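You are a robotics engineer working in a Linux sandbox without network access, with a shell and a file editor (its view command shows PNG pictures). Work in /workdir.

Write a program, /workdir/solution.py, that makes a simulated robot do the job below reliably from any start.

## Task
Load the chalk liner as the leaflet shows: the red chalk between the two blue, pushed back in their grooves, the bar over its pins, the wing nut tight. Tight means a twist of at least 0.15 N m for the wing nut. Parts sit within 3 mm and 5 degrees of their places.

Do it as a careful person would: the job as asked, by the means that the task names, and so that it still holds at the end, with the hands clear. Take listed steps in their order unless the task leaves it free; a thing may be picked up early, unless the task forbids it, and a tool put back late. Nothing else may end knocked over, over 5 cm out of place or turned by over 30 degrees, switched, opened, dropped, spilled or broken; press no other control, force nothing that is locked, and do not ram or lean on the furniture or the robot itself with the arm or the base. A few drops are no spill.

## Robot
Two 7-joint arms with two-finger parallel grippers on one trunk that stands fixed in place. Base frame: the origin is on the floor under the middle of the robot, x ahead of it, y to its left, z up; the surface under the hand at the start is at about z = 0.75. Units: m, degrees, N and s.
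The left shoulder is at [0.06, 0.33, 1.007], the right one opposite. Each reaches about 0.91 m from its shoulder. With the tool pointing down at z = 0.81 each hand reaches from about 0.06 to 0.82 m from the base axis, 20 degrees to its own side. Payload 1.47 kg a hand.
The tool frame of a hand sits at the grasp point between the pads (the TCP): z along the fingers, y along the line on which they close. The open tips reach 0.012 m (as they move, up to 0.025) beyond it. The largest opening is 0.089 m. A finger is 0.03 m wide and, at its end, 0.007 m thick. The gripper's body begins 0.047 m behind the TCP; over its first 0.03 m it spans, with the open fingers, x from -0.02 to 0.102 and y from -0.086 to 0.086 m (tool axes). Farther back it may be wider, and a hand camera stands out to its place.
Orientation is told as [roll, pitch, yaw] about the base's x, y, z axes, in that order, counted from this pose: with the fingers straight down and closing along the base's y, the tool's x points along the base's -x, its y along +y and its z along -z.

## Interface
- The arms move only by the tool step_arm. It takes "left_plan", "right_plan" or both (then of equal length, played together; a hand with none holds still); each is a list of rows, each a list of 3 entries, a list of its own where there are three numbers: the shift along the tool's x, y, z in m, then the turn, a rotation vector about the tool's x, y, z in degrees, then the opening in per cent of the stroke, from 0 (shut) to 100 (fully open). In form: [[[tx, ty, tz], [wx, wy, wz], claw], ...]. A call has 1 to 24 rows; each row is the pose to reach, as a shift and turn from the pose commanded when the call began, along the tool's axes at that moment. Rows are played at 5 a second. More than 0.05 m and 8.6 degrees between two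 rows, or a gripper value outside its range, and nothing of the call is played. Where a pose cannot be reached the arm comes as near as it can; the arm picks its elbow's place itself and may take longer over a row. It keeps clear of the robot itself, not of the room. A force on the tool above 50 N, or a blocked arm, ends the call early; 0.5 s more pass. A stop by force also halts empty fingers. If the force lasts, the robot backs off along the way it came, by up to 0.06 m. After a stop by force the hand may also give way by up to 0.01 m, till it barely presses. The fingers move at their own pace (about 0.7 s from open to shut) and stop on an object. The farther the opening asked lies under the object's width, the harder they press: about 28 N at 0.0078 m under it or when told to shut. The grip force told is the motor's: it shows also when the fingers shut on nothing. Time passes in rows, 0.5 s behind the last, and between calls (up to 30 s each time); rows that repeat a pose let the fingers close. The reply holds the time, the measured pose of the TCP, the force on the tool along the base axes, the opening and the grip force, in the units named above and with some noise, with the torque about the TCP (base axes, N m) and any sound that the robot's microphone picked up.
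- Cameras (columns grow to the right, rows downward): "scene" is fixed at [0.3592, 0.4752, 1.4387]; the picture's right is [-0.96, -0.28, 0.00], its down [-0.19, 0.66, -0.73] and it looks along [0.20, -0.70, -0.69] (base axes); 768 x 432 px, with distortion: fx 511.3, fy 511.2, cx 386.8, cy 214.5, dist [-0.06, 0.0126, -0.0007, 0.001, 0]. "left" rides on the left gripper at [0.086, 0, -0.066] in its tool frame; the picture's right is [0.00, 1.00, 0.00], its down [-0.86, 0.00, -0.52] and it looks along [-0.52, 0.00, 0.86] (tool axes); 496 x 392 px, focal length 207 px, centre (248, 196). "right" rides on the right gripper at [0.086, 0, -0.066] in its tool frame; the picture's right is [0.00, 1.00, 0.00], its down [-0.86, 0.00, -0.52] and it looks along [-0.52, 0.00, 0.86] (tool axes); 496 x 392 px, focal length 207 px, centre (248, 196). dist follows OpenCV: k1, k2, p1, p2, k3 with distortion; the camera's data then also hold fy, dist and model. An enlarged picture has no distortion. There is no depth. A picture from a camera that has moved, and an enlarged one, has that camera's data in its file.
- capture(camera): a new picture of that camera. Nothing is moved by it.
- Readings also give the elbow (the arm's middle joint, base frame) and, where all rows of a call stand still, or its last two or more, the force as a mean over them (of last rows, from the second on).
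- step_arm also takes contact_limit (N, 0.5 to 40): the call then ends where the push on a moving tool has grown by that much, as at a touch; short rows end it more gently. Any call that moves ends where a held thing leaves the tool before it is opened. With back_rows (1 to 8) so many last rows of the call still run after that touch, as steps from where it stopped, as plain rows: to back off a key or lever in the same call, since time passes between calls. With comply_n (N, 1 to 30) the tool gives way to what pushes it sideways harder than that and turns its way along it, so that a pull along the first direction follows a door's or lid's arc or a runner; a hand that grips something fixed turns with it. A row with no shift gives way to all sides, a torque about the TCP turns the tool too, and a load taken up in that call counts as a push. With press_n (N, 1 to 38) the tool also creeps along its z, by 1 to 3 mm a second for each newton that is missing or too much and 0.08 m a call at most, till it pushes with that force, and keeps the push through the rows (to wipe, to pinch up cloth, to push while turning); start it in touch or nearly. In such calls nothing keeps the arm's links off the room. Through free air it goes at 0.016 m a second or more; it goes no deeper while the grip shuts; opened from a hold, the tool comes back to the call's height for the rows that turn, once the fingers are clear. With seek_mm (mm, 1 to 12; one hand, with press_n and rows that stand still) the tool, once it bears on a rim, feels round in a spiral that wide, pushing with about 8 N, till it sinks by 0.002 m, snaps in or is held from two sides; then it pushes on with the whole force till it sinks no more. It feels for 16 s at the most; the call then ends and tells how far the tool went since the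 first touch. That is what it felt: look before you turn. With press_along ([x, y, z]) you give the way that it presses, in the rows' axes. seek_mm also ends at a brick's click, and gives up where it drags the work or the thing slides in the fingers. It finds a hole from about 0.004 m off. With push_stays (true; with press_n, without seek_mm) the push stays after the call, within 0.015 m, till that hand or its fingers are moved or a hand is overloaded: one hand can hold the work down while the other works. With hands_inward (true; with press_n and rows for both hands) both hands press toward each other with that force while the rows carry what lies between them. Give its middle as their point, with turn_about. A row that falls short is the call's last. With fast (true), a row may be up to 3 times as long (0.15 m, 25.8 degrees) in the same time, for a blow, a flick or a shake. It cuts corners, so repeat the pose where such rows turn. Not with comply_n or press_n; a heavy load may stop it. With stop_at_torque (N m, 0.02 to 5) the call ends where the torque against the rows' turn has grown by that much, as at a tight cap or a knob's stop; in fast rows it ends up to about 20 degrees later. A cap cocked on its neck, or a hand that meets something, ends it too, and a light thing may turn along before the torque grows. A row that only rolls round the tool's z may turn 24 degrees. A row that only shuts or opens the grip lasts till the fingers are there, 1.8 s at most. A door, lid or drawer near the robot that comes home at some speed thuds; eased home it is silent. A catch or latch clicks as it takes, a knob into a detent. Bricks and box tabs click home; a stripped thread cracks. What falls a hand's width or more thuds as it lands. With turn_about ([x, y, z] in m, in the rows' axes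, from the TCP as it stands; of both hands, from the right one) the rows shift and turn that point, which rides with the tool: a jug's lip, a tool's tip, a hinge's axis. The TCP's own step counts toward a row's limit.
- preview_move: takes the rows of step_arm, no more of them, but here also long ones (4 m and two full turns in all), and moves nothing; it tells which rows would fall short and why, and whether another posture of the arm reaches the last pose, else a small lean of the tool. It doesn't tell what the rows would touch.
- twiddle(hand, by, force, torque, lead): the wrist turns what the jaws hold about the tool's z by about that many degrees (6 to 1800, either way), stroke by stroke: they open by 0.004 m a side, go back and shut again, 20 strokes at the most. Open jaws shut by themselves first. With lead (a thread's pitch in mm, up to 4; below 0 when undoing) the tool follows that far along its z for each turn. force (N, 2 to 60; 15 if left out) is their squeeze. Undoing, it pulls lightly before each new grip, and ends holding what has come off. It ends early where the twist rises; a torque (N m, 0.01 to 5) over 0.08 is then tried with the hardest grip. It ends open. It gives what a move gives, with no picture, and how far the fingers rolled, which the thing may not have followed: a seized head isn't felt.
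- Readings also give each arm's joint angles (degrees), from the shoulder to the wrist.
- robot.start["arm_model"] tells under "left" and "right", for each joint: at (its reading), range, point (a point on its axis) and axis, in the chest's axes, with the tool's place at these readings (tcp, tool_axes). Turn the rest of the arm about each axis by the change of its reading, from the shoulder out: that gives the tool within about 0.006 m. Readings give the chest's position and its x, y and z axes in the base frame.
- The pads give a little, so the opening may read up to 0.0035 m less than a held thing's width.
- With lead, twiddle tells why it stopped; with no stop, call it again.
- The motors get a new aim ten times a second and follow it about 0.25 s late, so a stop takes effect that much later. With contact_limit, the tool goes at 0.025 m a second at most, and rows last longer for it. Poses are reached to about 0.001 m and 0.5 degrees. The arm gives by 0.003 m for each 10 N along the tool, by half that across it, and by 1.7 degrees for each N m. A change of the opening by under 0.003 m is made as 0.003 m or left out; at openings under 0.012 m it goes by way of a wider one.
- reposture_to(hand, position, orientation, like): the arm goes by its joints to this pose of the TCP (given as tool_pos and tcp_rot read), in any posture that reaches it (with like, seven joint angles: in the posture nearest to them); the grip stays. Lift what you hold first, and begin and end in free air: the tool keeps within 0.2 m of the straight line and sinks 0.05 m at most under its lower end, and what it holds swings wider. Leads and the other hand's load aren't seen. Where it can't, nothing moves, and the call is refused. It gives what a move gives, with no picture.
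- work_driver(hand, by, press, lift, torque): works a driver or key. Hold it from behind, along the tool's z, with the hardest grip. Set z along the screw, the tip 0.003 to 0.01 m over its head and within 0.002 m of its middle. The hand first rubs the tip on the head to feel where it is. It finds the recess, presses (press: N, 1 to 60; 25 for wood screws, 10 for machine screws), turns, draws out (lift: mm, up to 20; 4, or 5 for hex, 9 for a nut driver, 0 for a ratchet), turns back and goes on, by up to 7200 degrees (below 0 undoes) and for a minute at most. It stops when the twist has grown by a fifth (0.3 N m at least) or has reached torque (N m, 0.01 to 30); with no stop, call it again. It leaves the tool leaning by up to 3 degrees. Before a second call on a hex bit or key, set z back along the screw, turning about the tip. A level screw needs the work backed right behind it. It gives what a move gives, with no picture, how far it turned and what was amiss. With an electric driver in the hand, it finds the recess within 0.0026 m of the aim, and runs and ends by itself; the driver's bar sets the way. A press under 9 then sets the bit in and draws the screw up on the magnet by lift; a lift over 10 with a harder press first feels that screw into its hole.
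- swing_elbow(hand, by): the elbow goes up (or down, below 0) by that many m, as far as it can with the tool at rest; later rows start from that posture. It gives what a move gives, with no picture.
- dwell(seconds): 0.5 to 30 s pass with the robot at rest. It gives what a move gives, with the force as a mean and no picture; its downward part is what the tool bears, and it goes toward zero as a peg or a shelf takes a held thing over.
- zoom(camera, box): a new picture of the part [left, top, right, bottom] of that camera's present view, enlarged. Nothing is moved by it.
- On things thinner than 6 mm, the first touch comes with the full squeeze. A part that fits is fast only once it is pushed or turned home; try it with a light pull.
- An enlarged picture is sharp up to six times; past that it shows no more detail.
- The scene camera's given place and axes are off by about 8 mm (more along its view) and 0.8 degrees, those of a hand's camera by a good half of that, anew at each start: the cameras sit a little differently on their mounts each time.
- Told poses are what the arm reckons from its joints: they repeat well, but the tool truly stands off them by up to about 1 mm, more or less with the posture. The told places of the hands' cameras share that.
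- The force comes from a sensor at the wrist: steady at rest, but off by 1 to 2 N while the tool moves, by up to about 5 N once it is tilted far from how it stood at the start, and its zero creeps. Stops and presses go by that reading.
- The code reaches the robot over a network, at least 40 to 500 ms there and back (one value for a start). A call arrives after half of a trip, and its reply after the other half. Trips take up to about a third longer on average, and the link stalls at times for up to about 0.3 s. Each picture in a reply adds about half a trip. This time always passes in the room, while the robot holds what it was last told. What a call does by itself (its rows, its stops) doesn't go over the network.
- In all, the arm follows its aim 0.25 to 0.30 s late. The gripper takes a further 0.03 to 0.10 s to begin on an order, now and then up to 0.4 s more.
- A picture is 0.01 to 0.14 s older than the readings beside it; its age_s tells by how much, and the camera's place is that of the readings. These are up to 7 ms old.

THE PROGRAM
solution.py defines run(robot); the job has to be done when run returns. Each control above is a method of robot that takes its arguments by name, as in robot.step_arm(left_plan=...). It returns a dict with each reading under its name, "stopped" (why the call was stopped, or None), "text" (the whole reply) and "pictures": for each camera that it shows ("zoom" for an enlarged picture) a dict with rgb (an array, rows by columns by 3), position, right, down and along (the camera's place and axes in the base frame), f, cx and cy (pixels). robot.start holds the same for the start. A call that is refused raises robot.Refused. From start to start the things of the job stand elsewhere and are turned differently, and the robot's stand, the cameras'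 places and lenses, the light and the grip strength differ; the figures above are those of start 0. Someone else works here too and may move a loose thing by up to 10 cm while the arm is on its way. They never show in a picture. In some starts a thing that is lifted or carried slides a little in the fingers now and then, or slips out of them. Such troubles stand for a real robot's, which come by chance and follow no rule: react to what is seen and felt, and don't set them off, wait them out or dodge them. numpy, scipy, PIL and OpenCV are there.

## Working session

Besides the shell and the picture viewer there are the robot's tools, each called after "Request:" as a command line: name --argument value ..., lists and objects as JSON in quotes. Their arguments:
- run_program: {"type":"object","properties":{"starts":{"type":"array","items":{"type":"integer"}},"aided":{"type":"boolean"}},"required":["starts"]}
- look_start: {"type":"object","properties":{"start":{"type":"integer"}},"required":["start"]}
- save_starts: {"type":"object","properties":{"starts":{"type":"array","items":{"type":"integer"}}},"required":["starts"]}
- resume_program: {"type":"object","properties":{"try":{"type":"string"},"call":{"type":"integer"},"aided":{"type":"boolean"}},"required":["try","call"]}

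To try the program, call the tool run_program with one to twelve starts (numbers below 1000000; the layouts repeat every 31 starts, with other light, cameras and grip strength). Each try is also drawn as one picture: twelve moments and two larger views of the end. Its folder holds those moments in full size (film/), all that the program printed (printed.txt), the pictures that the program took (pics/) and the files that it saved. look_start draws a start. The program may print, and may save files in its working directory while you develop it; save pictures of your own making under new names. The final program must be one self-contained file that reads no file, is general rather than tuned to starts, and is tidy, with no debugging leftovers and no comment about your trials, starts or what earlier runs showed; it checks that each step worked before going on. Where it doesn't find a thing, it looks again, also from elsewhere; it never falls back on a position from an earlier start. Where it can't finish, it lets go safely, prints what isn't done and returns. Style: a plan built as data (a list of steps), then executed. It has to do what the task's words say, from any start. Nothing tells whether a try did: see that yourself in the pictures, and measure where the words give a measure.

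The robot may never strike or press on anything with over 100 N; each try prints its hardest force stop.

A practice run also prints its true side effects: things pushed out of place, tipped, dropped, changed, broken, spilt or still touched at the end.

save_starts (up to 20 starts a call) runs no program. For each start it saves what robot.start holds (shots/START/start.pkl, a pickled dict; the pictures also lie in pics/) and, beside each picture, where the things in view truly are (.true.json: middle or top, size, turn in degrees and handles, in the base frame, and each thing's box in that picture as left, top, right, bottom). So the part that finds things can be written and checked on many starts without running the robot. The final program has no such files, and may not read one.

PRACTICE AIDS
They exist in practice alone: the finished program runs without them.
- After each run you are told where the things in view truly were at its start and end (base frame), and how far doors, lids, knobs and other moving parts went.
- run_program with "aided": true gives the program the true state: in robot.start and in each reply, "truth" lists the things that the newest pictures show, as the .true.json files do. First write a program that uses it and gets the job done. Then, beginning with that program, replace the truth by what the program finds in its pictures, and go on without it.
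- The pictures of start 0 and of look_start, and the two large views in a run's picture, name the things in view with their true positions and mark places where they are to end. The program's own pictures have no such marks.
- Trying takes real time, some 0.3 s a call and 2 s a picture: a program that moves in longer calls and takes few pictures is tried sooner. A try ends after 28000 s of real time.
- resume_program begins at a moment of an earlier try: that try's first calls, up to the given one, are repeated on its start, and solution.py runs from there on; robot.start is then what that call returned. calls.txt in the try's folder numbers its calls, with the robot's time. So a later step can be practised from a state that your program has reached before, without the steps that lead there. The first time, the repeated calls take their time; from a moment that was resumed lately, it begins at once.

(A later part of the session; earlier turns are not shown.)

```bash
cd /workdir; wc -l dev/src/*.py; cat dev/build.sh; cat dev/src/a_geom.py dev/src/b_hand.py
```

```text
  287 dev/src/a_geom.py
  168 dev/src/b_hand.py
  277 dev/src/c_view.py
  183 dev/src/d_parts.py
  241 dev/src/e_cell.py
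  283 dev/src/f_handle.py
  439 dev/src/g_steps.py
   58 dev/src/z_plan.py
 1936 total
#!/bin/bash
cd /workdir
if [ "$1" = final ]; then cat dev/src/*.py > solution.py; else cat dev/src/*.py dev/hooks.py $1 > solution.py; fi
python3 -c "import solution" && wc -l solution.py
"""Load the chalk liner: three chalks into their grooves, the bar over its pins, the wing nut tight.

The job is a list of steps (PLAN, at the end of this file).  Each step is a loop of look, act and
look again, so a part that was moved, slid in the fingers or fell is found anew and fetched.
Things are found by fitting the edges of their shapes to the hand cameras' pictures.
Units are metres, degrees and newtons; a pose is a 4 x 4 matrix in the base frame.
"""
from collections import Counter, namedtuple
from functools import lru_cache, partial
from itertools import cycle, islice, product

import cv2
import numpy as np
from numpy.linalg import inv, norm
from scipy.ndimage import gaussian_filter1d
from scipy.optimize import least_squares
from scipy.spatial import ConvexHull
from scipy.spatial.transform import Rotation

MM = 0.001
X, Y, Z = np.eye(3)
LEVEL = X + Y       # times a vector: its level part


class Setback(Exception):
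    """An action did not work out; the step it belongs to looks again and starts over."""


# ---------------------------------------------------------------------------------- poses

def rot(vector):
    return Rotation.from_rotvec(np.asarray(vector, float), degrees=True).as_matrix()


def rotvec(matrix):
    return Rotation.from_matrix(matrix[:3, :3]).as_rotvec(degrees=True)


def frame(place=(0, 0, 0), axes=np.eye(3)):
    pose = np.eye(4)
    pose[:3, :3], pose[:3, 3] = axes, place
    return pose


def shift(x=0.0, y=0.0, z=0.0):
    return frame((x, y, z))


def turn(x=0.0, y=0.0, z=0.0):
    return frame(axes=rot((x, y, z)))


def apply(pose, points):
    return np.asarray(points) @ pose[:3, :3].T + pose[:3, 3]


def unit(vector):
    return vector / (norm(vector, axis=-1, keepdims=True) + 1e-12)


def wrap(angle, period=360.0):
    return (angle + period / 2) % period - period / 2


def azimuth(vector):
    return float(np.degrees(np.arctan2(vector[1], vector[0])))


def angle_between(a, b):
    return float(np.degrees(np.arctan2(norm(np.cross(a, b)), a @ b)))


def swing(a, b):
    """The shortest turn (a rotation vector) from direction a to direction b."""
    return unit(np.cross(a, b)) * angle_between(a, b)


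def raised(pose, height):
    return shift(z=height) @ pose


DOWN = turn(y=180)      # the tool with its fingers straight down, closing along y


def tool_pose(place, yaw):
    return frame(place) @ turn(z=yaw) @ DOWN


# --------------------------------------------------------------------------------- shapes

def box(xs, ys, zs):
    return np.array(list(product(xs, ys, zs)), float)


def ring(x, y, z, radius, count=24):
    a = np.arange(count) * 2 * np.pi / count
    return np.c_[x + radius * np.cos(a), y + radius * np.sin(a), np.full(count, z)]


def lathe(x, y, *profile):
    """A round body about an upright axis, from (radius, height) pairs."""
    return np.vstack([ring(x, y, z, radius) for radius, z in profile])


def mirrored(outline):
    return list(outline) + [(-x, y) for x, y in outline]


def rounded(outline, top, radius):
    """A slab with rounded edges, which stands out from the outline by their radius."""
    bend = [(radius * np.cos(a), radius * (1 - np.sin(a))) for a in np.radians((0, 30, 60, 90))]
    return np.vstack([ring(x, y, z, out, 12) for x, y in outline for out, up in bend for z in (up, top - up)])


class Shape:
    """A union of convex solids, each given by its corners in mm, with points along its edges.

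    holes are (x, y, z, radius) of round openings in a face that looks along +z (or along -z
    where the radius is negative).
    """

    def __init__(self, solids, spacing=2.0, holes=()):
        self.corners = [np.asarray(solid, float) * MM for solid in solids]
        self.points = np.vstack(self.corners)
        self.low, self.high = self.points.min(axis=0), self.points.max(axis=0)
        self.middle = (self.low + self.high) / 2
        self.boxes = [(corners.min(axis=0), corners.max(axis=0)) for corners in self.corners]
        hulls = [ConvexHull(corners) for corners in self.corners]
        self.planes = [np.unique(hull.equations.round(7), axis=0) for hull in hulls]
        rows = [row for hull in hulls for row in self._edge_points(hull, spacing * MM)]
        for x, y, z, radius in holes:
            rim = ring(0, 0, 0, 1.0, 20)
            rows += [np.r_[(np.array([x, y, z]) + abs(radius) * r) * MM, np.cross(Z, r),
                           np.sign(radius) * Z, np.sign(radius) * Z, 1] for r in rim]
        rows = np.array(rows)
        at, one, other = rows[:, 0:3], rows[:, 6:9], rows[:, 9:12]
        aside = 0.2 * MM * (one - other)
        seam = (self.distance(at + aside) < -1e-5) | (self.distance(at - aside) < -1e-5)
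        rows = rows[~seam & (self.distance(at) > -1e-5)]
        self.at, self.along, self.one, self.other = np.split(rows[:, :12], 4, axis=1)
        self.sharp = rows[:, 12] > 0

    @staticmethod
    def _edge_points(hull, spacing):
        """Rows of: a point, the edge's direction, the two faces' normals, whether it is sharp."""
        for face, neighbours in enumerate(hull.neighbors):
            for k, neighbour in enumerate(neighbours):
                one, other = hull.equations[face, :3], hull.equations[neighbour, :3]
                if neighbour < face or one @ other > 0.9999:
                    continue
                a, b = hull.points[np.delete(hull.simplices[face], k)]
                count = max(1, round(norm(b - a) / spacing))
                for t in (np.arange(count) + 0.5) / count:
                    yield np.r_[a + (b - a) * t, unit(b - a), one, other, one @ other < 0.8]

    def distance(self, points, enough=MM):
        """A lower bound on each point's distance from the shape, up to enough; negative inside."""
        least = np.full(len(points), enough)
        for (low, high), p in zip(self.boxes, self.planes):
            near = ((points > low - enough) & (points < high + enough)).all(axis=1)
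            least[near] = np.minimum(least[near], (points[near] @ p[:, :3].T + p[:, 3]).max(axis=1))
        return least

    def height(self, points):
        """The shape's top over or under each point; minus infinity beside it."""
        tops = []
        for p in self.planes:
            beyond = points[:, :2] @ p[:, :2].T + p[:, 3]
            up = p[:, 2] > 1e-6
            top = (-beyond[:, up] / p[up, 2]).min(axis=1)
            tops.append(np.where((beyond + top[:, None] * p[:, 2]).max(axis=1) < 1e-6, top, -np.inf))
        return np.max(tops, axis=0)

    def hides(self, eye, points):
        """Which of the points lie behind the shape as seen from eye."""
        hidden = np.zeros(len(points), bool)
        rays = points - eye
        for (low, high), p in zip(self.boxes, self.planes):
            near = norm(np.cross(unit(rays), (low + high) / 2 - eye), axis=1) < norm(high - low) / 2
            start = p[:, :3] @ eye + p[:, 3] + 0.1 * MM
            rate = rays[near] @ p[:, :3].T
            t = -start / np.where(np.abs(rate) < 1e-12, 1e-12, rate)
            enters = np.where(rate < 0, t, 0.0).max(axis=1)
            hidden[near] |= enters < np.where(rate >= 0, t, 1.0).min(axis=1).clip(max=1.0)
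        return hidden

    def edges_seen(self, eye):
        """Indices of the edge points that face eye, and which of them lie on an outline."""
        one = ((eye - self.at) * self.one).sum(axis=1) > 0
        other = ((eye - self.at) * self.other).sum(axis=1) > 0
        index = np.nonzero((one != other) | (self.sharp & one))[0]
        index = index[~self.hides(eye, self.at[index])]
        return index, (one != other)[index]


def gap(shape, pose, other, other_pose, enough=15 * MM):
    """The room between two shapes, as far as it is less than enough."""
    room = enough
    apart = norm(apply(pose, shape.middle) - apply(other_pose, other.middle))
    if apart > (norm(shape.high - shape.low) + norm(other.high - other.low)) / 2 + enough:
        return room
    for one, two, between in ((shape, other, inv(other_pose) @ pose), (other, shape, inv(pose) @ other_pose)):
        points = apply(between, np.r_[one.at, one.points])
        points = points[((points > two.low - enough) & (points < two.high + enough)).all(axis=1)]
        if len(points):
            room = min(room, two.distance(points, enough).min())
    return room


# The board's frame: the middle of the mat on the board's top, x toward the rim and the leaflet.
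BOARD_THICKNESS = 12 * MM
MAT_HALF, MAT_TOP = np.array([65, 120]) * MM, 1 * MM
MAT = Shape([box((-65, 65), (-120, 120), (0.4, 1))], spacing=6)
BOARD = Shape(
    [box((-90, 130), (-275, 265), (-12, 0)), box((122, 130), (-275, 265), (0, 16)),
     box((-65, 65), (-120, 120), (0, 1))]
    + [box((-68, 68), (y - 4, y + 4), (0, 8)) for y in (-235, -185)]
    + [box((x + side * 6, x + side * 8.5), (y - 4, y + 4), (8, 12))
       for x, y, side in product((-44, 1, 46), (-235, -185), (-1, 1))]
    + [box((x - 4, x + 4), (162, 228), (0, 8)) for x in (-40, 30)], spacing=8)
SURROUNDINGS = Shape(
    [box((-900, 900), (-900, 900), (-100, -12)),
     [(x, y, z) for x, z in ((135, -12), (330, 255), (330, -12)) for y in (-290, 290)]], spacing=500)

# The holder's frame: under the middle of its head's rear edge, y along the handle.
HOLDER_TOP, GROOVE_FLOOR, GROOVE_END, GROOVE_PITCH = 16 * MM, 10 * MM, -22 * MM, 35 * MM
STUD_Y, STUD_TOP = -13 * MM, 36 * MM
HEAD = rounded(mirrored([(48.5, -68.4), (48.5, -1.6)]), 16.1, 1.6)
HOLDER = Shape(
    [HEAD.clip(max=(99, 99, 10)), HEAD.clip(min=(-99, -22, 10)), box((-48, 48), (-5.1, -0.3), (15, 20))]
    + [HEAD.clip((left, -99, 10), (right, -22, 99))
       for left, right in ((-99, -40.3), (-29.7, -5.3), (5.3, 29.7), (40.3, 99))]
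    + [rounded(mirrored(outline), 16, 2.8) for outline in (
        [(47.5, -2.8), (13.8, 6.4)], [(11, 0), (8.5, 41)], [(8.5, 41), (11.7, 93), (10.2, 99), (4, 103.3)])]
    + [lathe(x, -13, (2.5, 15), (2.5, 31.3), (1.6, 32.3)) for x in (-35, 35)]
    + [lathe(0, -13, (3, 15), (3, 35.1), (2.1, 36.1))],
    holes=[(0, 92.8, 16.1, 2.8)])

# A chalk's frame: its middle, x along it.
CHALK_HALF, CHALK_RADIUS = 40 * MM, 5 * MM
CHALK = Shape([lathe(0, 0, (4.4, -40), (5, -39.3), (5, 39.3), (4.4, 40))[:, ::-1]])

# The bar's frame: its middle, x along it, the holes toward +y.
BAR_HALF, BAR_HOLES_Y = np.array([50, 22.5, 4]) * MM, 9.5 * MM
BAR = Shape([box((-50, 50), (-22.5, 22.5), (-4, 4))],
            holes=[(x, 9.5, 4, radius) for x, radius in ((-35, 3.1), (0, 3.6), (35, 3.1))])

# The nut's frame: the middle of its foot, z along its bore, x from wing to wing.
WING_TIP = np.array([17.4, 0, 10.5]) * MM
WING = [(5.2, 1.8), (11.3, 3.3), (17.4, 10.3), (16.8, 15.6), (15.2, 17.3), (11.6, 17.3), (4.6, 8.6)]
NUT = Shape([lathe(0, 0, (6.5, 0), (5.2, 9))]
            + [[(side * r, y, z) for r, z in WING for y in (-1.4, 1.4)] for side in (-1, 1)],
            spacing=1.0, holes=[(0, 0, 9, 3.2), (0, 0, 0, -3.2)])

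# Where the parts belong, in the holder's frame.
CHALK_SEATS = [shift(x, GROOVE_END - CHALK_HALF, GROOVE_FLOOR + CHALK_RADIUS) @ turn(z=90)
               for x in (-GROOVE_PITCH, 0, GROOVE_PITCH)]
BAR_SEAT = shift(0, STUD_Y - BAR_HOLES_Y, GROOVE_FLOOR + 2 * CHALK_RADIUS + BAR_HALF[2])
NUT_SEAT = shift(0, STUD_Y, BAR_SEAT[2, 3] + BAR_HALF[2])
NUT_START = shift(0, STUD_Y, STUD_TOP)

# The gripper, in the tool's frame.
STROKE, FINGER_HALF = 88.8 * MM, 15.3 * MM
GIVE = 0.55 * MM    # by how much the arm and its drives give along the tool for each newton
GRIPPER = Shape([box((-20, 102), (-86, 86), (-77, -47)), box((-30, 118), (-60, 60), (-110, -66)),
                 box((-50, 50), (-50, 50), (-290, -110))], spacing=15)
CAMERA = frame((0.0865, 0, -0.0664), rot((0, -31.14, 0)) @ rot((0, 0, 90)))


def tip_reach(opening):
    """How far the fingertips stand beyond the TCP; they swing on an arc as they open."""
    return float(np.interp(opening, np.array([0, 10, 20, 35, 50, 70, 89]) * MM,
                           np.array([24.2, 24.8, 24.9, 24.3, 22.7, 18.5, 13]) * MM))


@lru_cache(maxsize=None)
def fingers(opening):
    """The fingers and their links at an opening in whole mm."""
    half, tip = FINGER_HALF / MM, tip_reach(opening * MM) / MM
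    return Shape([box((-width, width), side * (opening / 2 + np.array([inner, outer])), (tip - back, tip - front))
                  for side in (-1, 1)
                  for width, inner, outer, front, back in ((half, 0, 7, 0, 62), (half, 0, 13, 17, 62),
                                                           (18, 0, 20, 40, 72), (18, -4, 34, 55, 85))], spacing=3)


def fingers_at(opening):
    return fingers(round(opening / MM))


# --------------------------------------------------------------------------------- motion

ROOMY_POSTURE = [-85, 45, 85, 115, -40, 75, -60]      # elbow outward, all joints far from their ends


class Hand:
    """One arm: its last readings, moves to poses in the base frame, and its camera."""

    def __init__(self, robot, side):
        self.robot, self.side = robot, side
        self.sense = 1 if side == "right" else -1
        model = robot.start["arm_model"][side]
        points = np.array(model["point"])
        self.shoulder = points[0] + robot.start["chest position"]
        self.length = norm(points[3] - points[1]) + norm(points[4] - points[3])
        wrist = np.array(model["tool_axes"]) @ (np.array(model["tcp"]) - points[5])
        self.wrist_aside, self.wrist_back = norm(wrist[:2]), wrist[2]
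        self.mount = np.eye(4)      # the camera's true pose in its told frame
        self.balance = np.ones(3)   # the factors on its red, green and blue that undo its colour cast
        self.read(robot.start)
        self.asked = min(self.opening, STROKE)

    def read(self, reply):
        def reading(name):
            return reply[f"{self.side}_{name}"]
        axes = Rotation.from_euler("xyz", reading("tcp_rot"), degrees=True).as_matrix()
        self.pose = frame(reading("tool_pos"), axes) @ DOWN
        self.force = np.array(reply.get(f"{self.side}_mean force", reading("contact_force")))
        self.moment = np.array(reading("moment"))
        self.opening, self.squeeze = reading("width"), reading("gripper_force")
        self.joints = reading("joint angles")
        self.wrist = self.sense * self.joints[6]
        self.stopped = reply.get("stopped")

    @property
    def place(self):
        return self.pose[:3, 3]

    @property
    def holding(self):
        return self.squeeze > 2.5 and self.opening > max(self.asked + 0.5 * MM, 1.2 * MM)

    @property
    def cramped(self):
        """Whether the arm has drifted into a posture in which a joint may run into its end."""
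        return self.joints[1] < 0 or self.joints[5] < 10 or max(abs(self.joints[k]) for k in (0, 2, 4)) > 145

    def spare_reach(self, pose):
        """How much farther the arm could stretch at this pose of the tool."""
        way = pose[:3, :3].T @ (pose[:3, 3] - self.shoulder) - self.wrist_back * Z
        return self.length - np.hypot(norm(way[:2]) - self.wrist_aside, way[2])

    def wrist_at(self, pose):
        """Roughly the last joint's angle at this pose; it grows with a turn about the tool's z."""
        outward = unit((pose[:3, 3] - self.shoulder) * LEVEL)
        return wrap(15 * self.sense - azimuth(pose[:3, :3].T @ rot(swing(-Z, pose[:3, 2])) @ outward))

    def can(self, pose):
        """Whether the arm takes this pose with ease, and with its wrist well above the tool."""
        way = pose[:3, 3] - self.shoulder
        return (self.spare_reach(pose) > 7 * MM and norm(way[:2]) > 0.25
                and abs(self.wrist_at(pose)) < 155 and unit(way[:2]) @ pose[:2, 2] < 0.72)

    def drawn_in(self, pose, spare=15 * MM):
        """The pose, brought toward the shoulder as far as it lies out of reach."""
        for _ in range(100):
            if self.spare_reach(pose) >= spare:
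                break
            pose = frame(5 * MM * unit((self.shoulder - pose[:3, 3]) * LEVEL)) @ pose
        return pose

    def call(self, control, **arguments):
        try:
            self.read(control(**arguments))
        except self.robot.Refused as refusal:
            raise Setback(f"a move was refused: {refusal}") from refusal
        return self.stopped

    def play(self, rows, **options):
        """Plays rows of (shift, turn) in the tool's axes; tells why it stopped early, if it did."""
        claw = float(np.clip(100 * self.asked / STROKE, 0, 100))
        plan = [[[float(v) for v in way], [float(v) for v in angle], claw] for way, angle in rows]
        return self.call(self.robot.step_arm, **{f"{self.side}_plan": plan}, **options)

    def reposture(self, goal):
        angles = Rotation.from_matrix((goal @ DOWN)[:3, :3]).as_euler("xyz", degrees=True)
        self.call(self.robot.reposture_to, hand=self.side, position=goal[:3, 3].tolist(),
                  orientation=angles.tolist(), like=ROOMY_POSTURE)

    def rest(self, rows=3, **options):
        return self.play([(np.zeros(3), np.zeros(3))] * rows, **options)

    def jaws(self, opening):
        self.asked = opening
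        self.rest(1)

    def spin(self, angle, step=20.0, **options):
        """Rolls the tool about its own z, which is clockwise from above when it points down."""
        count = max(1, int(np.ceil(abs(angle) / step)))
        return self.play([(np.zeros(3), Z * angle * (k + 1) / count) for k in range(count)], **options)

    def ease(self):
        """Takes back a downward push, which is stored in the arm's give."""
        for _ in range(3):
            if self.force[2] > 3.5:
                self.play([(-Z * GIVE * (self.force[2] - 1) * share, np.zeros(3)) for share in (0.5, 1, 1)])

    def route(self, start, goal, step, wrist=None):
        """Poses on the straight way, rolling the way round that keeps the wrist inside its range."""
        lean = swing(start[:3, 2], goal[:3, 2])
        roll = rotvec((rot(lean) @ start[:3, :3]).T @ goal[:3, :3])[2]
        way = goal[:3, 3] - start[:3, 3]

        def on_the_way(t, roll):
            return frame(start[:3, 3] + way * t, rot(lean * t) @ start[:3, :3] @ rot(Z * roll * t))

        wrist = self.wrist_at(start) if wrist is None else wrist
        wrist += wrap(self.wrist_at(on_the_way(1, 0)) - self.wrist_at(start))
        if abs(roll) > 10 or abs(wrist + roll) > 200:
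            roll += 360 * round((self.wrist_at(goal) - wrist - roll) / 360)
        count = int(max(1, np.ceil(norm(way) / step), np.ceil(np.hypot(norm(lean), roll) / 8)))
        return [on_the_way(k / count, roll) for k in range(1, count + 1)]

    def move(self, goal, step=0.04, **options):
        poses = self.route(self.pose, goal, step, self.wrist)
        for part in np.array_split(poses, int(np.ceil(len(poses) / 22))):
            if self.play([(pose[:3, 3], rotvec(pose)) for pose in inv(self.pose) @ part], **options):
                break
        return self.stopped

    def off(self, goal):
        """The distance and the angle between the tool and a pose."""
        return norm(goal[:3, 3] - self.place), norm(rotvec(inv(self.pose) @ goal))

    def go(self, goal, within=2 * MM, step=0.04):
        """A move through free air that has to arrive."""
        for attempt in range(3):
            if self.move(goal, step):
                raise Setback(f"the {self.side} hand was stopped: {self.stopped}")
            distance, angle = self.off(goal)
            if distance < within * (1 + attempt) and angle < within / MM + attempt:
                return
        if distance > 4 * MM or angle > 3:
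            raise Setback(f"the {self.side} hand falls short of its pose")

    def feel(self, goal, force, step=3 * MM):
        """Moves slowly toward a pose; tells whether it was stopped on the way."""
        return bool(self.move(goal, step, contact_limit=force))

    def picture(self):
        return self._view(self.robot.capture(camera=self.side)["pictures"][self.side])

    def close_up(self, points):
        """An enlarged picture that just holds these points."""
        whole = self.robot.start["pictures"][self.side]
        size = np.array(whole["rgb"].shape[1::-1], float)
        seen = apply(inv(self.pose @ CAMERA @ self.mount), points)
        pixels = seen[:, :2] / seen[:, 2:].clip(min=0.01) * whole["f"] + (whole["cx"], whole["cy"])
        low, high = pixels.min(axis=0).clip(0, size), pixels.max(axis=0).clip(0, size)
        half = size / 2 * np.clip(((high - low) / size).max(), 1 / 5.5, 1)
        middle = ((low + high) / 2).clip(half, size - half)
        corners = [int(round(v)) for v in (*(middle - half), *(middle + half))]
        return self._view(self.robot.zoom(camera=self.side, box=corners)["pictures"]["zoom"])

    def _view(self, picture):
        return View(picture, self.mount, self.opening, self.balance)
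```

```bash
cd /workdir; cat dev/src/c_view.py dev/src/d_parts.py
```

```text
# -------------------------------------------------------------------------------- pictures

class View:
    """A picture with its camera; for a hand camera also the tool's pose and the fingers."""

    def __init__(self, picture, mount=None, opening=None, balance=1.0):
        self.rgb = (picture["rgb"] * balance).astype(np.float32)
        u, _, v = np.linalg.svd(np.c_[picture["right"], picture["down"], picture["along"]])
        self.told = frame(picture["position"], u @ v)
        self.pose = self.told if mount is None else self.told @ mount
        self.f, self.centre = picture["f"], np.array([picture["cx"], picture["cy"]]) - 0.5
        self.tool = self.told @ inv(CAMERA)
        self.fingers = [] if opening is None else [(fingers_at(opening), self.tool)]

    @property
    def eye(self):
        return self.pose[:3, 3]

    def project(self, points):
        seen = apply(inv(self.pose), points)
        return seen[..., :2] / seen[..., 2:].clip(min=1e-3) * self.f + self.centre

    def on_level(self, pixels, height):
        """Where the rays through these pixels meet a level plane."""
        rays = np.c_[(np.atleast_2d(pixels) - self.centre) / self.f, np.ones(len(np.atleast_2d(pixels)))]
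        rays = rays @ self.pose[:3, :3].T
        return self.eye + rays * ((height - self.eye[2]) / rays[:, 2:].clip(max=-1e-3))

    def inside(self, pixels, margin=1.0):
        return ((pixels >= margin) & (pixels <= np.array(self.rgb.shape[1::-1]) - 1 - margin)).all(axis=-1)

    def sees(self, points, others=()):
        """Which points are in the picture, and behind neither the fingers nor the other things."""
        seen = self.inside(self.project(points))
        for shape, pose in [*self.fingers, *others]:
            back = inv(pose)
            seen &= ~shape.hides(apply(back, self.eye), apply(back, points))
        return seen

    def detail(self, point):
        """Pixels to the metre at a point; none where it is not seen."""
        return self.sees(point[None])[0] * self.f / norm(point - self.eye)

    def sample(self, image, pixels):
        pixels = np.asarray(pixels, np.float32)
        return cv2.remap(image, pixels[..., 0], pixels[..., 1], cv2.INTER_LINEAR,
                         borderMode=cv2.BORDER_REPLICATE)

    def colours(self, points, others=()):
        """The picture's colours at those of the points that it shows."""
        pixels = self.project(points[self.sees(points, others)])
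        return self.sample(self.rgb, pixels[None])[0] if len(pixels) else np.zeros((0, 3))

    def from_above(self, image, corner, counts, pitch, height):
        """The image laid flat on a level plane (rows along x), and where it is known."""
        x, y = np.meshgrid(*(corner[k] + np.arange(counts[k]) * pitch for k in (0, 1)), indexing="ij")
        pixels = self.project(np.stack([x, y, np.full_like(x, height)], axis=-1))
        clear = np.ones(self.rgb.shape[:2], np.float32)
        for shape, pose in self.fingers:
            for corners in shape.corners:
                outline = self.project(apply(pose, corners)).clip(-5000, 5000).astype(np.int32)
                cv2.fillConvexPoly(clear, cv2.convexHull(outline), 0)
        return self.sample(image, pixels), self.inside(pixels) & (self.sample(clear, pixels) > 0.99)


def ramp(value, low, high):
    return np.clip((value - low) / (high - low), 0, 1).astype(np.float32)


def tint(rgb, one, other):
    """By how much one colour channel exceeds another, whatever the brightness."""
    return (rgb[..., one] - rgb[..., other]) / (rgb[..., one] + rgb[..., other] + 20)


def green(rgb):
    return ramp(tint(rgb, 1, 0), 0.0, 0.06) * ramp(tint(rgb, 1, 2), -0.06, -0.02)


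def red(rgb):
    return ramp(tint(rgb, 0, 1), 0.20, 0.30) * ramp(tint(rgb, 1, 2), 0.22, 0.14) * ramp(rgb[..., 0], 50, 80)


def blue(rgb):
    return ramp(tint(rgb, 2, 0), 0.12, 0.24) * ramp(tint(rgb, 2, 1), 0.04, 0.10)


def brass(rgb):
    return ramp(tint(rgb, 1, 2), 0.24, 0.33) * ramp(tint(rgb, 0, 1), 0.26, 0.20)


def colour_balance(views, board):
    """Factors on red, green and blue that give the board's bare wood its usual tint."""
    bare = apply(board, box((-80, 80, 100), np.arange(-150, 151, 10), (0,)) * MM)
    rgb = np.vstack([view.colours(bare) for view in views]) + 1
    return np.array([1, 1, np.clip(np.median(rgb[:, 1] / rgb[:, 2]) / 1.41, 0.8, 1.25)])


# -------------------------------------------------------------------- fitting shapes' edges

Fit = namedtuple("Fit", "pose score count")
Edges = namedtuple("Edges", "points pixels normals slope scale offsets weights")
CONTRAST = np.array([[0.33, 0.33, 0.33], [1.0, -1.0, 0.0], [0.5, 0.5, -1.0]], np.float32).T
PEAKS = 4


def find_edges(view, shape, pose, reach, others=(), colour=None):
    """Looks across each of the shape's visible edge points for edges in the picture.

    Gives up to PEAKS offsets (m) with weights for each point, and slope: how far the point moves
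    across its edge for a shift in space.  With colour, an outline has to have that colour inside.
    """
    index, outline = shape.edges_seen(apply(inv(pose), view.eye))
    points = apply(pose, shape.at[index])
    seen = view.sees(points, others)
    index, outline, points = index[seen], outline[seen], points[seen]
    if not len(index):
        return None
    pixels = view.project(points)
    scale = norm(points - view.eye, axis=1) / view.f
    tangents = unit(view.project(points + 1e-4 * shape.along[index] @ pose[:3, :3].T) - pixels)
    normals = tangents[:, ::-1] * (1, -1)
    slope = np.stack([((view.project(points + 1e-5 * axis) - pixels) * normals).sum(axis=1)
                      for axis in np.eye(3)], axis=1) * scale[:, None] / 1e-5
    outward = (shape.one[index] + shape.other[index]) @ pose[:3, :3].T
    sign = np.where((slope * outward).sum(axis=1) < 0, -1.0, 1.0)[:, None]
    normals, slope = normals * sign, slope * sign

    span = int(np.clip(reach / np.median(scale), 2, 70)) + 4
    steps = np.arange(-span, span + 0.25, 0.5)
    lines = pixels[:, None] + normals[:, None] * steps[:, None]
    profile = np.mean([view.sample(view.rgb, lines + side * tangents[:, None]) for side in (-1, 0, 1)], axis=0)
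    plain = profile * colour(profile)[..., None] if colour in (red, blue) else profile
    change = 2 * norm(gaussian_filter1d(plain, 1.8, axis=1, order=1) @ CONTRAST, axis=2)
    strength = change / (gaussian_filter1d(profile.mean(axis=2), 4, axis=1) + 20)
    strength = strength ** 2 / (strength ** 2 + 0.04 ** 2)
    if colour is not None:
        within = gaussian_filter1d(colour(profile), 1.5, axis=1)
        drop = (np.roll(within, 5, axis=1) - np.roll(within, -5, axis=1)).clip(0, 1)
        strength *= np.where(outline[:, None], 0.3 + 0.7 * drop, 1.0)
    before, after = np.roll(change, 1, axis=1), np.roll(change, -1, axis=1)
    strength *= (change > before) & (change >= after) & (np.abs(steps) < span - 2) & view.inside(lines, 2)
    exact = steps + 0.25 * (before - after) / (before + after - 2 * change).clip(max=-1e-6)
    best = np.argsort(-strength * (1 - 0.3 * np.abs(steps) / span), axis=1)[:, :PEAKS]
    return Edges(points, pixels, normals, slope, scale,
                 np.take_along_axis(exact, best, 1) * scale[:, None], np.take_along_axis(strength, best, 1))


def agreement(edges, moved, width):
    """How well each peak matches its edge point after that has moved across by so much."""
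    width = np.maximum(width, 0.8 * edges.scale)[:, None]
    return edges.weights * np.exp(-0.5 * ((moved[..., None] - edges.offsets) / width) ** 2)


def fit(views, shape, pose, slack, others=(), colour=None, axes=np.eye(3), pivot=None, rounds=4):
    """Moves a shape till its edges lie on those in the pictures.

    slack holds how far off it may be: three shifts (mm) along and three turns about the axes.
    """
    slack = np.asarray(slack, float) * np.repeat([MM, np.pi / 180], 3)
    pivot = shape.middle if pivot is None else pivot
    random, total = np.random.default_rng(0), np.zeros(6)
    score, count = 0.0, 0
    for stage in range(rounds):
        centre, spread = apply(pose, pivot), 0.3 ** stage
        radius = norm(shape.at - pivot, axis=1).max()
        reach = spread * (norm(slack[:3]) + 0.7 * radius * slack[3:].max()) + 0.7 * MM
        found = [find_edges(view, shape, pose, reach, others, colour) for view in views]
        found = [edges for edges in found if edges]
        if not found:
            return Fit(pose, 0.0, 0)
        edges = Edges(*(np.concatenate(field) for field in zip(*found)))
        effect = np.c_[edges.slope @ axes, np.cross(edges.points - centre, edges.slope) @ axes] * slack
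        width = max(0.12 * reach, 0.15 * MM)
        some = Edges(*(field[::1 + len(effect) // 300] for field in edges))
        trials = np.r_[np.zeros((1, 6)), random.uniform(-spread, spread, (500, 6))]
        merit = agreement(some, trials @ effect[::1 + len(effect) // 300].T, 1.5 * width).max(axis=2).sum(axis=1)
        results = [settle(edges, effect, trial, total, width) for trial in trials[np.argsort(-merit)[:4]]]
        score, step = max(results, key=lambda result: result[0])
        total, count = total + step, len(effect)
        step = step * slack
        pose = frame(centre + axes @ step[:3], rot(np.degrees(axes @ step[3:]))) @ frame(-centre) @ pose
    return Fit(pose, score, count)


def best_of(fits):
    return max(fits, key=lambda one: one.score)


def settle(edges, effect, step, total, width):
    """Reweighted least squares from one guess; gives the mean agreement and the step."""
    for narrowing in (1.5, 1.2, 1, 1, 0.8, 0.7, 0.6, 0.6):
        match = agreement(edges, effect @ step, width * narrowing)
        best = match.argmax(axis=1)[:, None]
        weight = np.take_along_axis(match, best, 1) / np.maximum(width, edges.scale)[:, None] ** 2
        target = np.take_along_axis(edges.offsets, best, 1)[:, 0]
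        step = np.linalg.solve(effect.T @ (effect * weight) + 4 * np.eye(6),
                               (effect * weight).T @ target - 4 * total)
    return float(agreement(edges, effect @ step, max(width, 0.25 * MM)).max(axis=1).mean()), step


def edge_directions(image, known):
    """Two layers: how clear an edge each pixel is, times cosine and sine of twice its direction."""
    image = cv2.GaussianBlur(image, (0, 0), 0.7)
    channels = (image @ CONTRAST) / (image.mean(axis=2, keepdims=True) + 20)
    down, across = (cv2.Sobel(channels, cv2.CV_32F, *order) / 8 for order in ((0, 1), (1, 0)))
    whole = (down ** 2 + across ** 2).sum(axis=2) + 0.02 ** 2
    known = cv2.erode(known.astype(np.uint8), np.ones((5, 5), np.uint8))
    return [(layer.sum(axis=2) / whole * known).astype(np.float32)
            for layer in (across ** 2 - down ** 2, -2 * down * across)]


def best_matches(layers, draw, yaws, corner, pitch, count):
    """Slides a turned pattern over top-down layers; gives the best (score, x, y, yaw) apart."""
    best = np.full(layers[0].shape, -np.inf, np.float32)
    best_yaw = np.zeros_like(best)
    for yaw in yaws:
        score = sum(cv2.filter2D(layer, -1, pattern, borderType=cv2.BORDER_CONSTANT)
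                    for layer, pattern in zip(layers, draw(yaw)))
        best_yaw[score > best] = yaw
        best = np.maximum(best, score)
    matches = []
    for _ in range(count):
        i, j = np.unravel_index(best.argmax(), best.shape)
        matches.append((float(best[i, j]), corner[0] + i * pitch, corner[1] + j * pitch, float(best_yaw[i, j])))
        cv2.circle(best, (int(j), int(i)), int(0.008 / pitch), -1e6, -1)
    return matches


def find_mat(views, height):
    """The green mat's pose, roughly: the best green rectangle of its size within reach."""
    corner, pitch, counts = (0.2, -0.6), 4 * MM, (200, 300)
    laid = [view.from_above(green(view.rgb), corner, counts, pitch, height) for view in views]
    layer = sum((2 * image - 1) * known for image, known in laid) / np.maximum(sum(known * 1.0 for _, known in laid), 1)
    grid = np.stack(np.meshgrid(*[np.arange(-42, 43) * pitch] * 2, indexing="ij"), axis=-1)

    def draw(yaw):
        out = (np.abs(grid @ rot(Z * yaw)[:2, :2]) - MAT_HALF).max(axis=-1)
        inner, outer = (out < 0) & (out > -0.016), (out > 0) & (out < 0.016)
        return [(inner / inner.sum() - outer / outer.sum()).astype(np.float32) / 2]

    score, x, y, yaw = best_matches([layer.astype(np.float32)], draw, range(-60, 61, 4), corner, pitch, 1)[0]
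    return Fit(shift(x, y, height - MAT_TOP) @ turn(z=yaw), score, 0)


def calibrate(views, board):
    """The camera's true mounting and the board's pose, from several views of the mat's edges.

    The board's height is taken as known.  Also gives the edges' median miss in pixels.
    """
    def unpack(v):
        return (frame(v[:3] * MM, rot(v[3:6] / 10)),
                frame(board[:3, 3] + np.r_[v[6:8], 0] * MM, rot(Z * v[8] / 10) @ board[:3, :3]))

    def misses(v):
        mount, pose = unpack(v)
        rows = []
        for view, (points, pixels, normals) in zip(views, marks):
            view.pose = view.told @ mount
            rows.append(((view.project(apply(pose, points)) - pixels) * normals).sum(axis=1))
        return np.concatenate(rows + [v[:6] * 0.05])

    marks = []
    for view in views:
        own = fit([view], MAT, board, (20, 20, 12, 1.5, 1.5, 5), colour=green)
        edges = find_edges(view, MAT, own.pose, 1 * MM, colour=green)
        if edges is None or own.score < 0.25:
            marks.append((np.zeros((0, 3)), np.zeros((0, 2)), np.zeros((0, 2))))
            continue
        good = (edges.weights[:, 0] > 0.6) & (np.abs(edges.offsets[:, 0]) < 1.5 * edges.scale)
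        pixels = edges.pixels + edges.normals * (edges.offsets[:, :1] / edges.scale[:, None])
        marks.append((apply(inv(own.pose), edges.points[good]), pixels[good], edges.normals[good]))
    if sum(len(points) > 30 for points, _, _ in marks) < 3:
        raise Setback("the mat is not seen well enough to calibrate the camera")
    result = least_squares(misses, np.zeros(9), loss="soft_l1", f_scale=0.5)
    return (*unpack(result.x), float(np.median(np.abs(misses(result.x)))))


# ---------------------------------------------------------------------------------- parts

# A way to hold a part: a point between the pads and the closing line in the part's frame, the width
# there, by how much less the jaws are asked to open, how far the fingertips may reach beyond that
# point (mm), how poor a hold it is, by how much the part may shift in it (slacks for a fit), by how
# much the jaws may lean against the line, and how far the point may be from the pads' middle (mm).
Hold = namedtuple("Hold", "point line width squeeze depths cost shifts leans asides",
                  defaults=(0, ((3, 1.5, 2, 1.5, 3, 1.5), (9, 1.5, 6, 3, 20, 3)),
                            (0, 5, -5, 10, -10), (0, 6, -6, 10.5, -10.5, 12, -12)))
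GOOD_FIT = 0.45


class Part:
    """A loose thing: its shape, the ways to hold it, and where it was last seen.

    ups are the directions in its frame that point up when it rests; feet are the points under
    which it is borne.
    """
    shape, holds, symmetries, ups, feet = None, (), (np.eye(4),), (Z,), None

    def __init__(self, name, colour=None):
        self.name, self.colour, self.pose = name, colour, None

    @property
    def place(self):
        return apply(self.pose, self.shape.middle)

    def tidy(self, pose, up=Z):
        """Of the poses that look alike, the one that is most nearly right side up."""
        return pose

    def put(self, pose, level):
        """The pose lowered or raised till the part rests on what is under it."""
        return raised(pose, level(apply(pose, self.feet)) - self.bottom(pose))

    def bottom(self, pose):
        return apply(pose, self.shape.points)[:, 2].min()

    def rests(self, pose, level):
        """The poses next to this one in which the part would rest, the nearest first."""
        ups = np.unique([(same[:3, :3] @ up).round(6) for up, same in product(self.ups, self.symmetries)], axis=0)
        ups = sorted(ups @ pose[:3, :3].T, key=lambda up: -up[2])
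        middle = apply(pose, self.shape.middle)
        return [self.put(frame(middle, rot(swing(up, Z))) @ frame(-middle) @ pose, level)
                for up in ups if up is ups[0] or angle_between(up, ups[0]) < 25]

    def shown(self, views, pose, others):
        """Whether the pictures show the part's colour where it should be."""
        return True

    def slide(self, views, pose, others):
        """How far the part lies along its x from this pose, where its edges alone would not tell."""
        return 0.0

    def blobs(self, views, level, sizes):
        """Middle and direction of the patches of the part's colour, the likeliest in size first."""
        found = []
        for view in views:
            mask = cv2.GaussianBlur(self.colour(view.rgb), (0, 0), view.f / 300) > 0.4
            mask = cv2.morphologyEx(mask.astype(np.uint8), cv2.MORPH_CLOSE, np.ones((3, 3), np.uint8),
                                    iterations=round(view.f / 200))
            count, labels, stats, _ = cv2.connectedComponentsWithStats(mask)
            for label in np.nonzero(stats[1:, cv2.CC_STAT_AREA] > 15)[0] + 1:
                pixels = np.argwhere(labels == label)[:, ::-1]
                pixels = pixels[::1 + len(pixels) // 2000]
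                points = view.on_level(pixels, level(None) + 7 * MM)
                points = view.on_level(pixels, level(points[::1 + len(points) // 30], 75) + 7 * MM)
                axes = np.linalg.eigh(np.cov(points[:, :2].T))[1][:, ::-1]
                low, high = np.percentile(points[:, :2] @ axes, (1, 99), axis=0)
                misfit = np.abs(np.log((high - low + MM) / sizes)).sum()
                if misfit < 1.8 and norm(points[0] - view.eye) < 0.5:
                    found.append((misfit, np.r_[axes @ (low + high) / 2, points[0, 2]], azimuth(axes[:, 0])))
        return [blob[1:] for blob in sorted(found, key=lambda blob: blob[0])]

    def outlines(self, views, level, heights, yaws):
        """Poses at which the part's outline, seen from above, matches edges in the pictures."""
        pitch, poses = 1.5 * MM, []
        flat = self.shape.at[:, 2] > self.face - 0.9 * MM
        flat &= (self.shape.at[:, 2] < self.face + 0.2 * MM) & (np.abs(self.shape.along[:, 2]) < 0.1)
        marks, along = self.shape.at[flat] - self.shape.middle, self.shape.along[flat]
        size = int(norm(marks[:, :2], axis=1).max() / pitch) + 4

        def draw(yaw):
            cells = np.rint(apply(turn(z=yaw), marks)[:, :2] / pitch).astype(int) + size
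            twice = 2 * (np.arctan2(along[:, 1], along[:, 0]) + np.radians(yaw))
            patterns = np.zeros((2, 2 * size + 1, 2 * size + 1), np.float32)
            for pattern, wave in zip(patterns, (np.cos(twice), np.sin(twice))):
                np.add.at(pattern, tuple(cells.T), wave / len(marks))
            return patterns

        for view, height in product(views, heights):
            height += level(None) + self.face - self.shape.low[2]
            rim = view.on_level(box((0, view.rgb.shape[1]), (0, view.rgb.shape[0]), (0,))[:, :2], height)
            low, high = (np.clip(end, view.eye - 0.27, view.eye + 0.27)[:2] for end in (rim.min(0), rim.max(0)))
            layers = edge_directions(*view.from_above(view.rgb, low, ((high - low) / pitch).astype(int) + 1,
                                                      pitch, height))
            for score, x, y, yaw in best_matches(layers, draw, yaws, low, pitch, 2):
                pose = shift(x, y, height - self.face) @ turn(z=yaw) @ shift(*-self.shape.middle[:2])
                poses.append((score, pose))
        return [pose for _, pose in sorted(poses, key=lambda entry: -entry[0])]


class Chalk(Part):
    shape, symmetries = CHALK, (np.eye(4), turn(z=180))
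    feet = np.arange(-30, 31, 3)[:, None] * X * MM
    holds = [Hold(x * MM * X, Y, 2 * CHALK_RADIUS, 5.5 * MM, (6.5, 3.2), cost)
             for x, cost in ((28, 0), (-28, 0), (35.5, 0.3), (-35.5, 0.3), (0, 0))]

    def tidy(self, pose, up=Z):
        side = unit(np.cross(up, pose[:3, 0]))
        return frame(pose[:3, 3], np.c_[pose[:3, 0], side, np.cross(pose[:3, 0], side)])

    def shown(self, views, pose, others):
        axis = apply(pose, np.arange(-37, 38, 2)[:, None] * X * MM)
        rgb = np.vstack([view.colours(axis, others) for view in views])
        return len(rgb) > 8 and np.mean(self.colour(rgb) > 0.3) > 0.9

    def slide(self, views, pose, others):
        """The long sides match wherever along them it lies, so this goes by where its colour ends."""
        line, slides = apply(pose, np.arange(-70, 71)[:, None] * X * MM), np.arange(-26, 27) * MM
        misses = 0.2 * np.abs(slides) / MM
        for view in views:
            seen = line[view.sees(line, others)]
            coloured = self.colour(view.colours(seen)) > 0.3
            behind, eye = apply(inv(pose), seen + 12 * MM * unit(seen - view.eye)), apply(inv(pose), view.eye)
            misses += [(CHALK.hides(eye - X * slide, behind - X * slide) != coloured).sum() for slide in slides]
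        return slides[misses.argmin()] if misses.min() < 10 * len(views) else 0.0

    def guesses(self, views, level):
        for middle, yaw in self.blobs(views, level, np.array([80, 11]) * MM):
            yield [self.put(frame(middle) @ turn(z=yaw), level)]


class Bar(Part):
    shape, face = BAR, BAR_HALF[2]
    feet = box(np.arange(-40, 41, 5), (-19.5, 19.5), (0,)) * MM
    holds = [Hold(np.zeros(3), Y, 2 * BAR_HALF[1], 8 * MM, (6.5, 2.2))]

    def tidy(self, pose, up=Z):
        return pose if pose[:3, 2] @ up > 0 else pose @ turn(y=180)

    def guesses(self, views, level):
        for pose in self.outlines(views, level, (-BOARD_THICKNESS, 0, 8 * MM), range(0, 180, 3)):
            yield [self.put(pose @ turn(z=yaw), level) for yaw in (0, 180)]


class Nut(Part):
    """It stands on its foot, lies on the tops of its wings, or lies on its hub, rolled to some degree."""
    shape, symmetries, feet = NUT, (np.eye(4), turn(z=180)), np.array([(0, 0, 4.5 * MM)])
    ups = [Z, rot(X * -30)[:, 1], *(rot(Z * roll)[:, 1] for roll in (0, 16, -16, 24, -24))]
    pinch = Hold(np.array([0, 0, 13.5]) * MM, Y, 2.8 * MM, 2.8 * MM, (3.2,), 0, ((0, 1, 4, 1, 0, 1),))
    loosely = ((3, 1.5, 2, 3, 3, 3), (5, 1.5, 5, 17, 20, 10))
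    tips = Hold(WING_TIP[2] * Z, X, 2 * WING_TIP[0], 7 * MM, (7, 5.2, 3.7), 1, loosely, (0,))
    ends = Hold(NUT.middle, Z, NUT.high[2], 7 * MM, (5.4, 4.2), 1.5, loosely, (0, 5, -5), (0,))
    holds = [pinch, tips, ends]

    def bottom(self, pose):
        """A wing's tip does not count: it may hang over an edge."""
        return apply(pose, NUT.points[np.abs(NUT.points[:, 0]) < 12 * MM])[:, 2].min()

    def shown(self, views, pose, others):
        """Only the round hub counts: the flat wings may glare."""
        hub = apply(pose, box((-3.5, 0, 3.5), (-3.5, 0, 3.5), (2, 4.5, 7)) * MM)
        rgb = np.vstack([view.colours(hub, others) for view in views])
        return not len(rgb) or np.mean(self.colour(rgb) > 0.2) > 0.25

    def guesses(self, views, level):
        rests = [turn(z=yaw) @ turn(*swing(up, Z))
                 for up in self.ups[:5] for yaw in range(0, 360 if up[1] else 180, 30)]
        for middle, _ in self.blobs(views, level, np.array([27, 15]) * MM):
            yield [self.put(frame(middle) @ rest @ frame(-NUT.middle), level) for rest in rests]


class Holder(Part):
    shape, face = HOLDER, HOLDER_TOP
    feet = box((-40, 40), (-60, 0), (0,)) * MM
    holds = [Hold(np.array([0, 38, 8]) * MM, X, 23.5 * MM, 8 * MM, (5,))]

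    def guesses(self, views, level):
        for pose in self.outlines(views, level, (MAT_TOP,), range(0, 360, 3)):
            yield [self.put(pose, level)]
```

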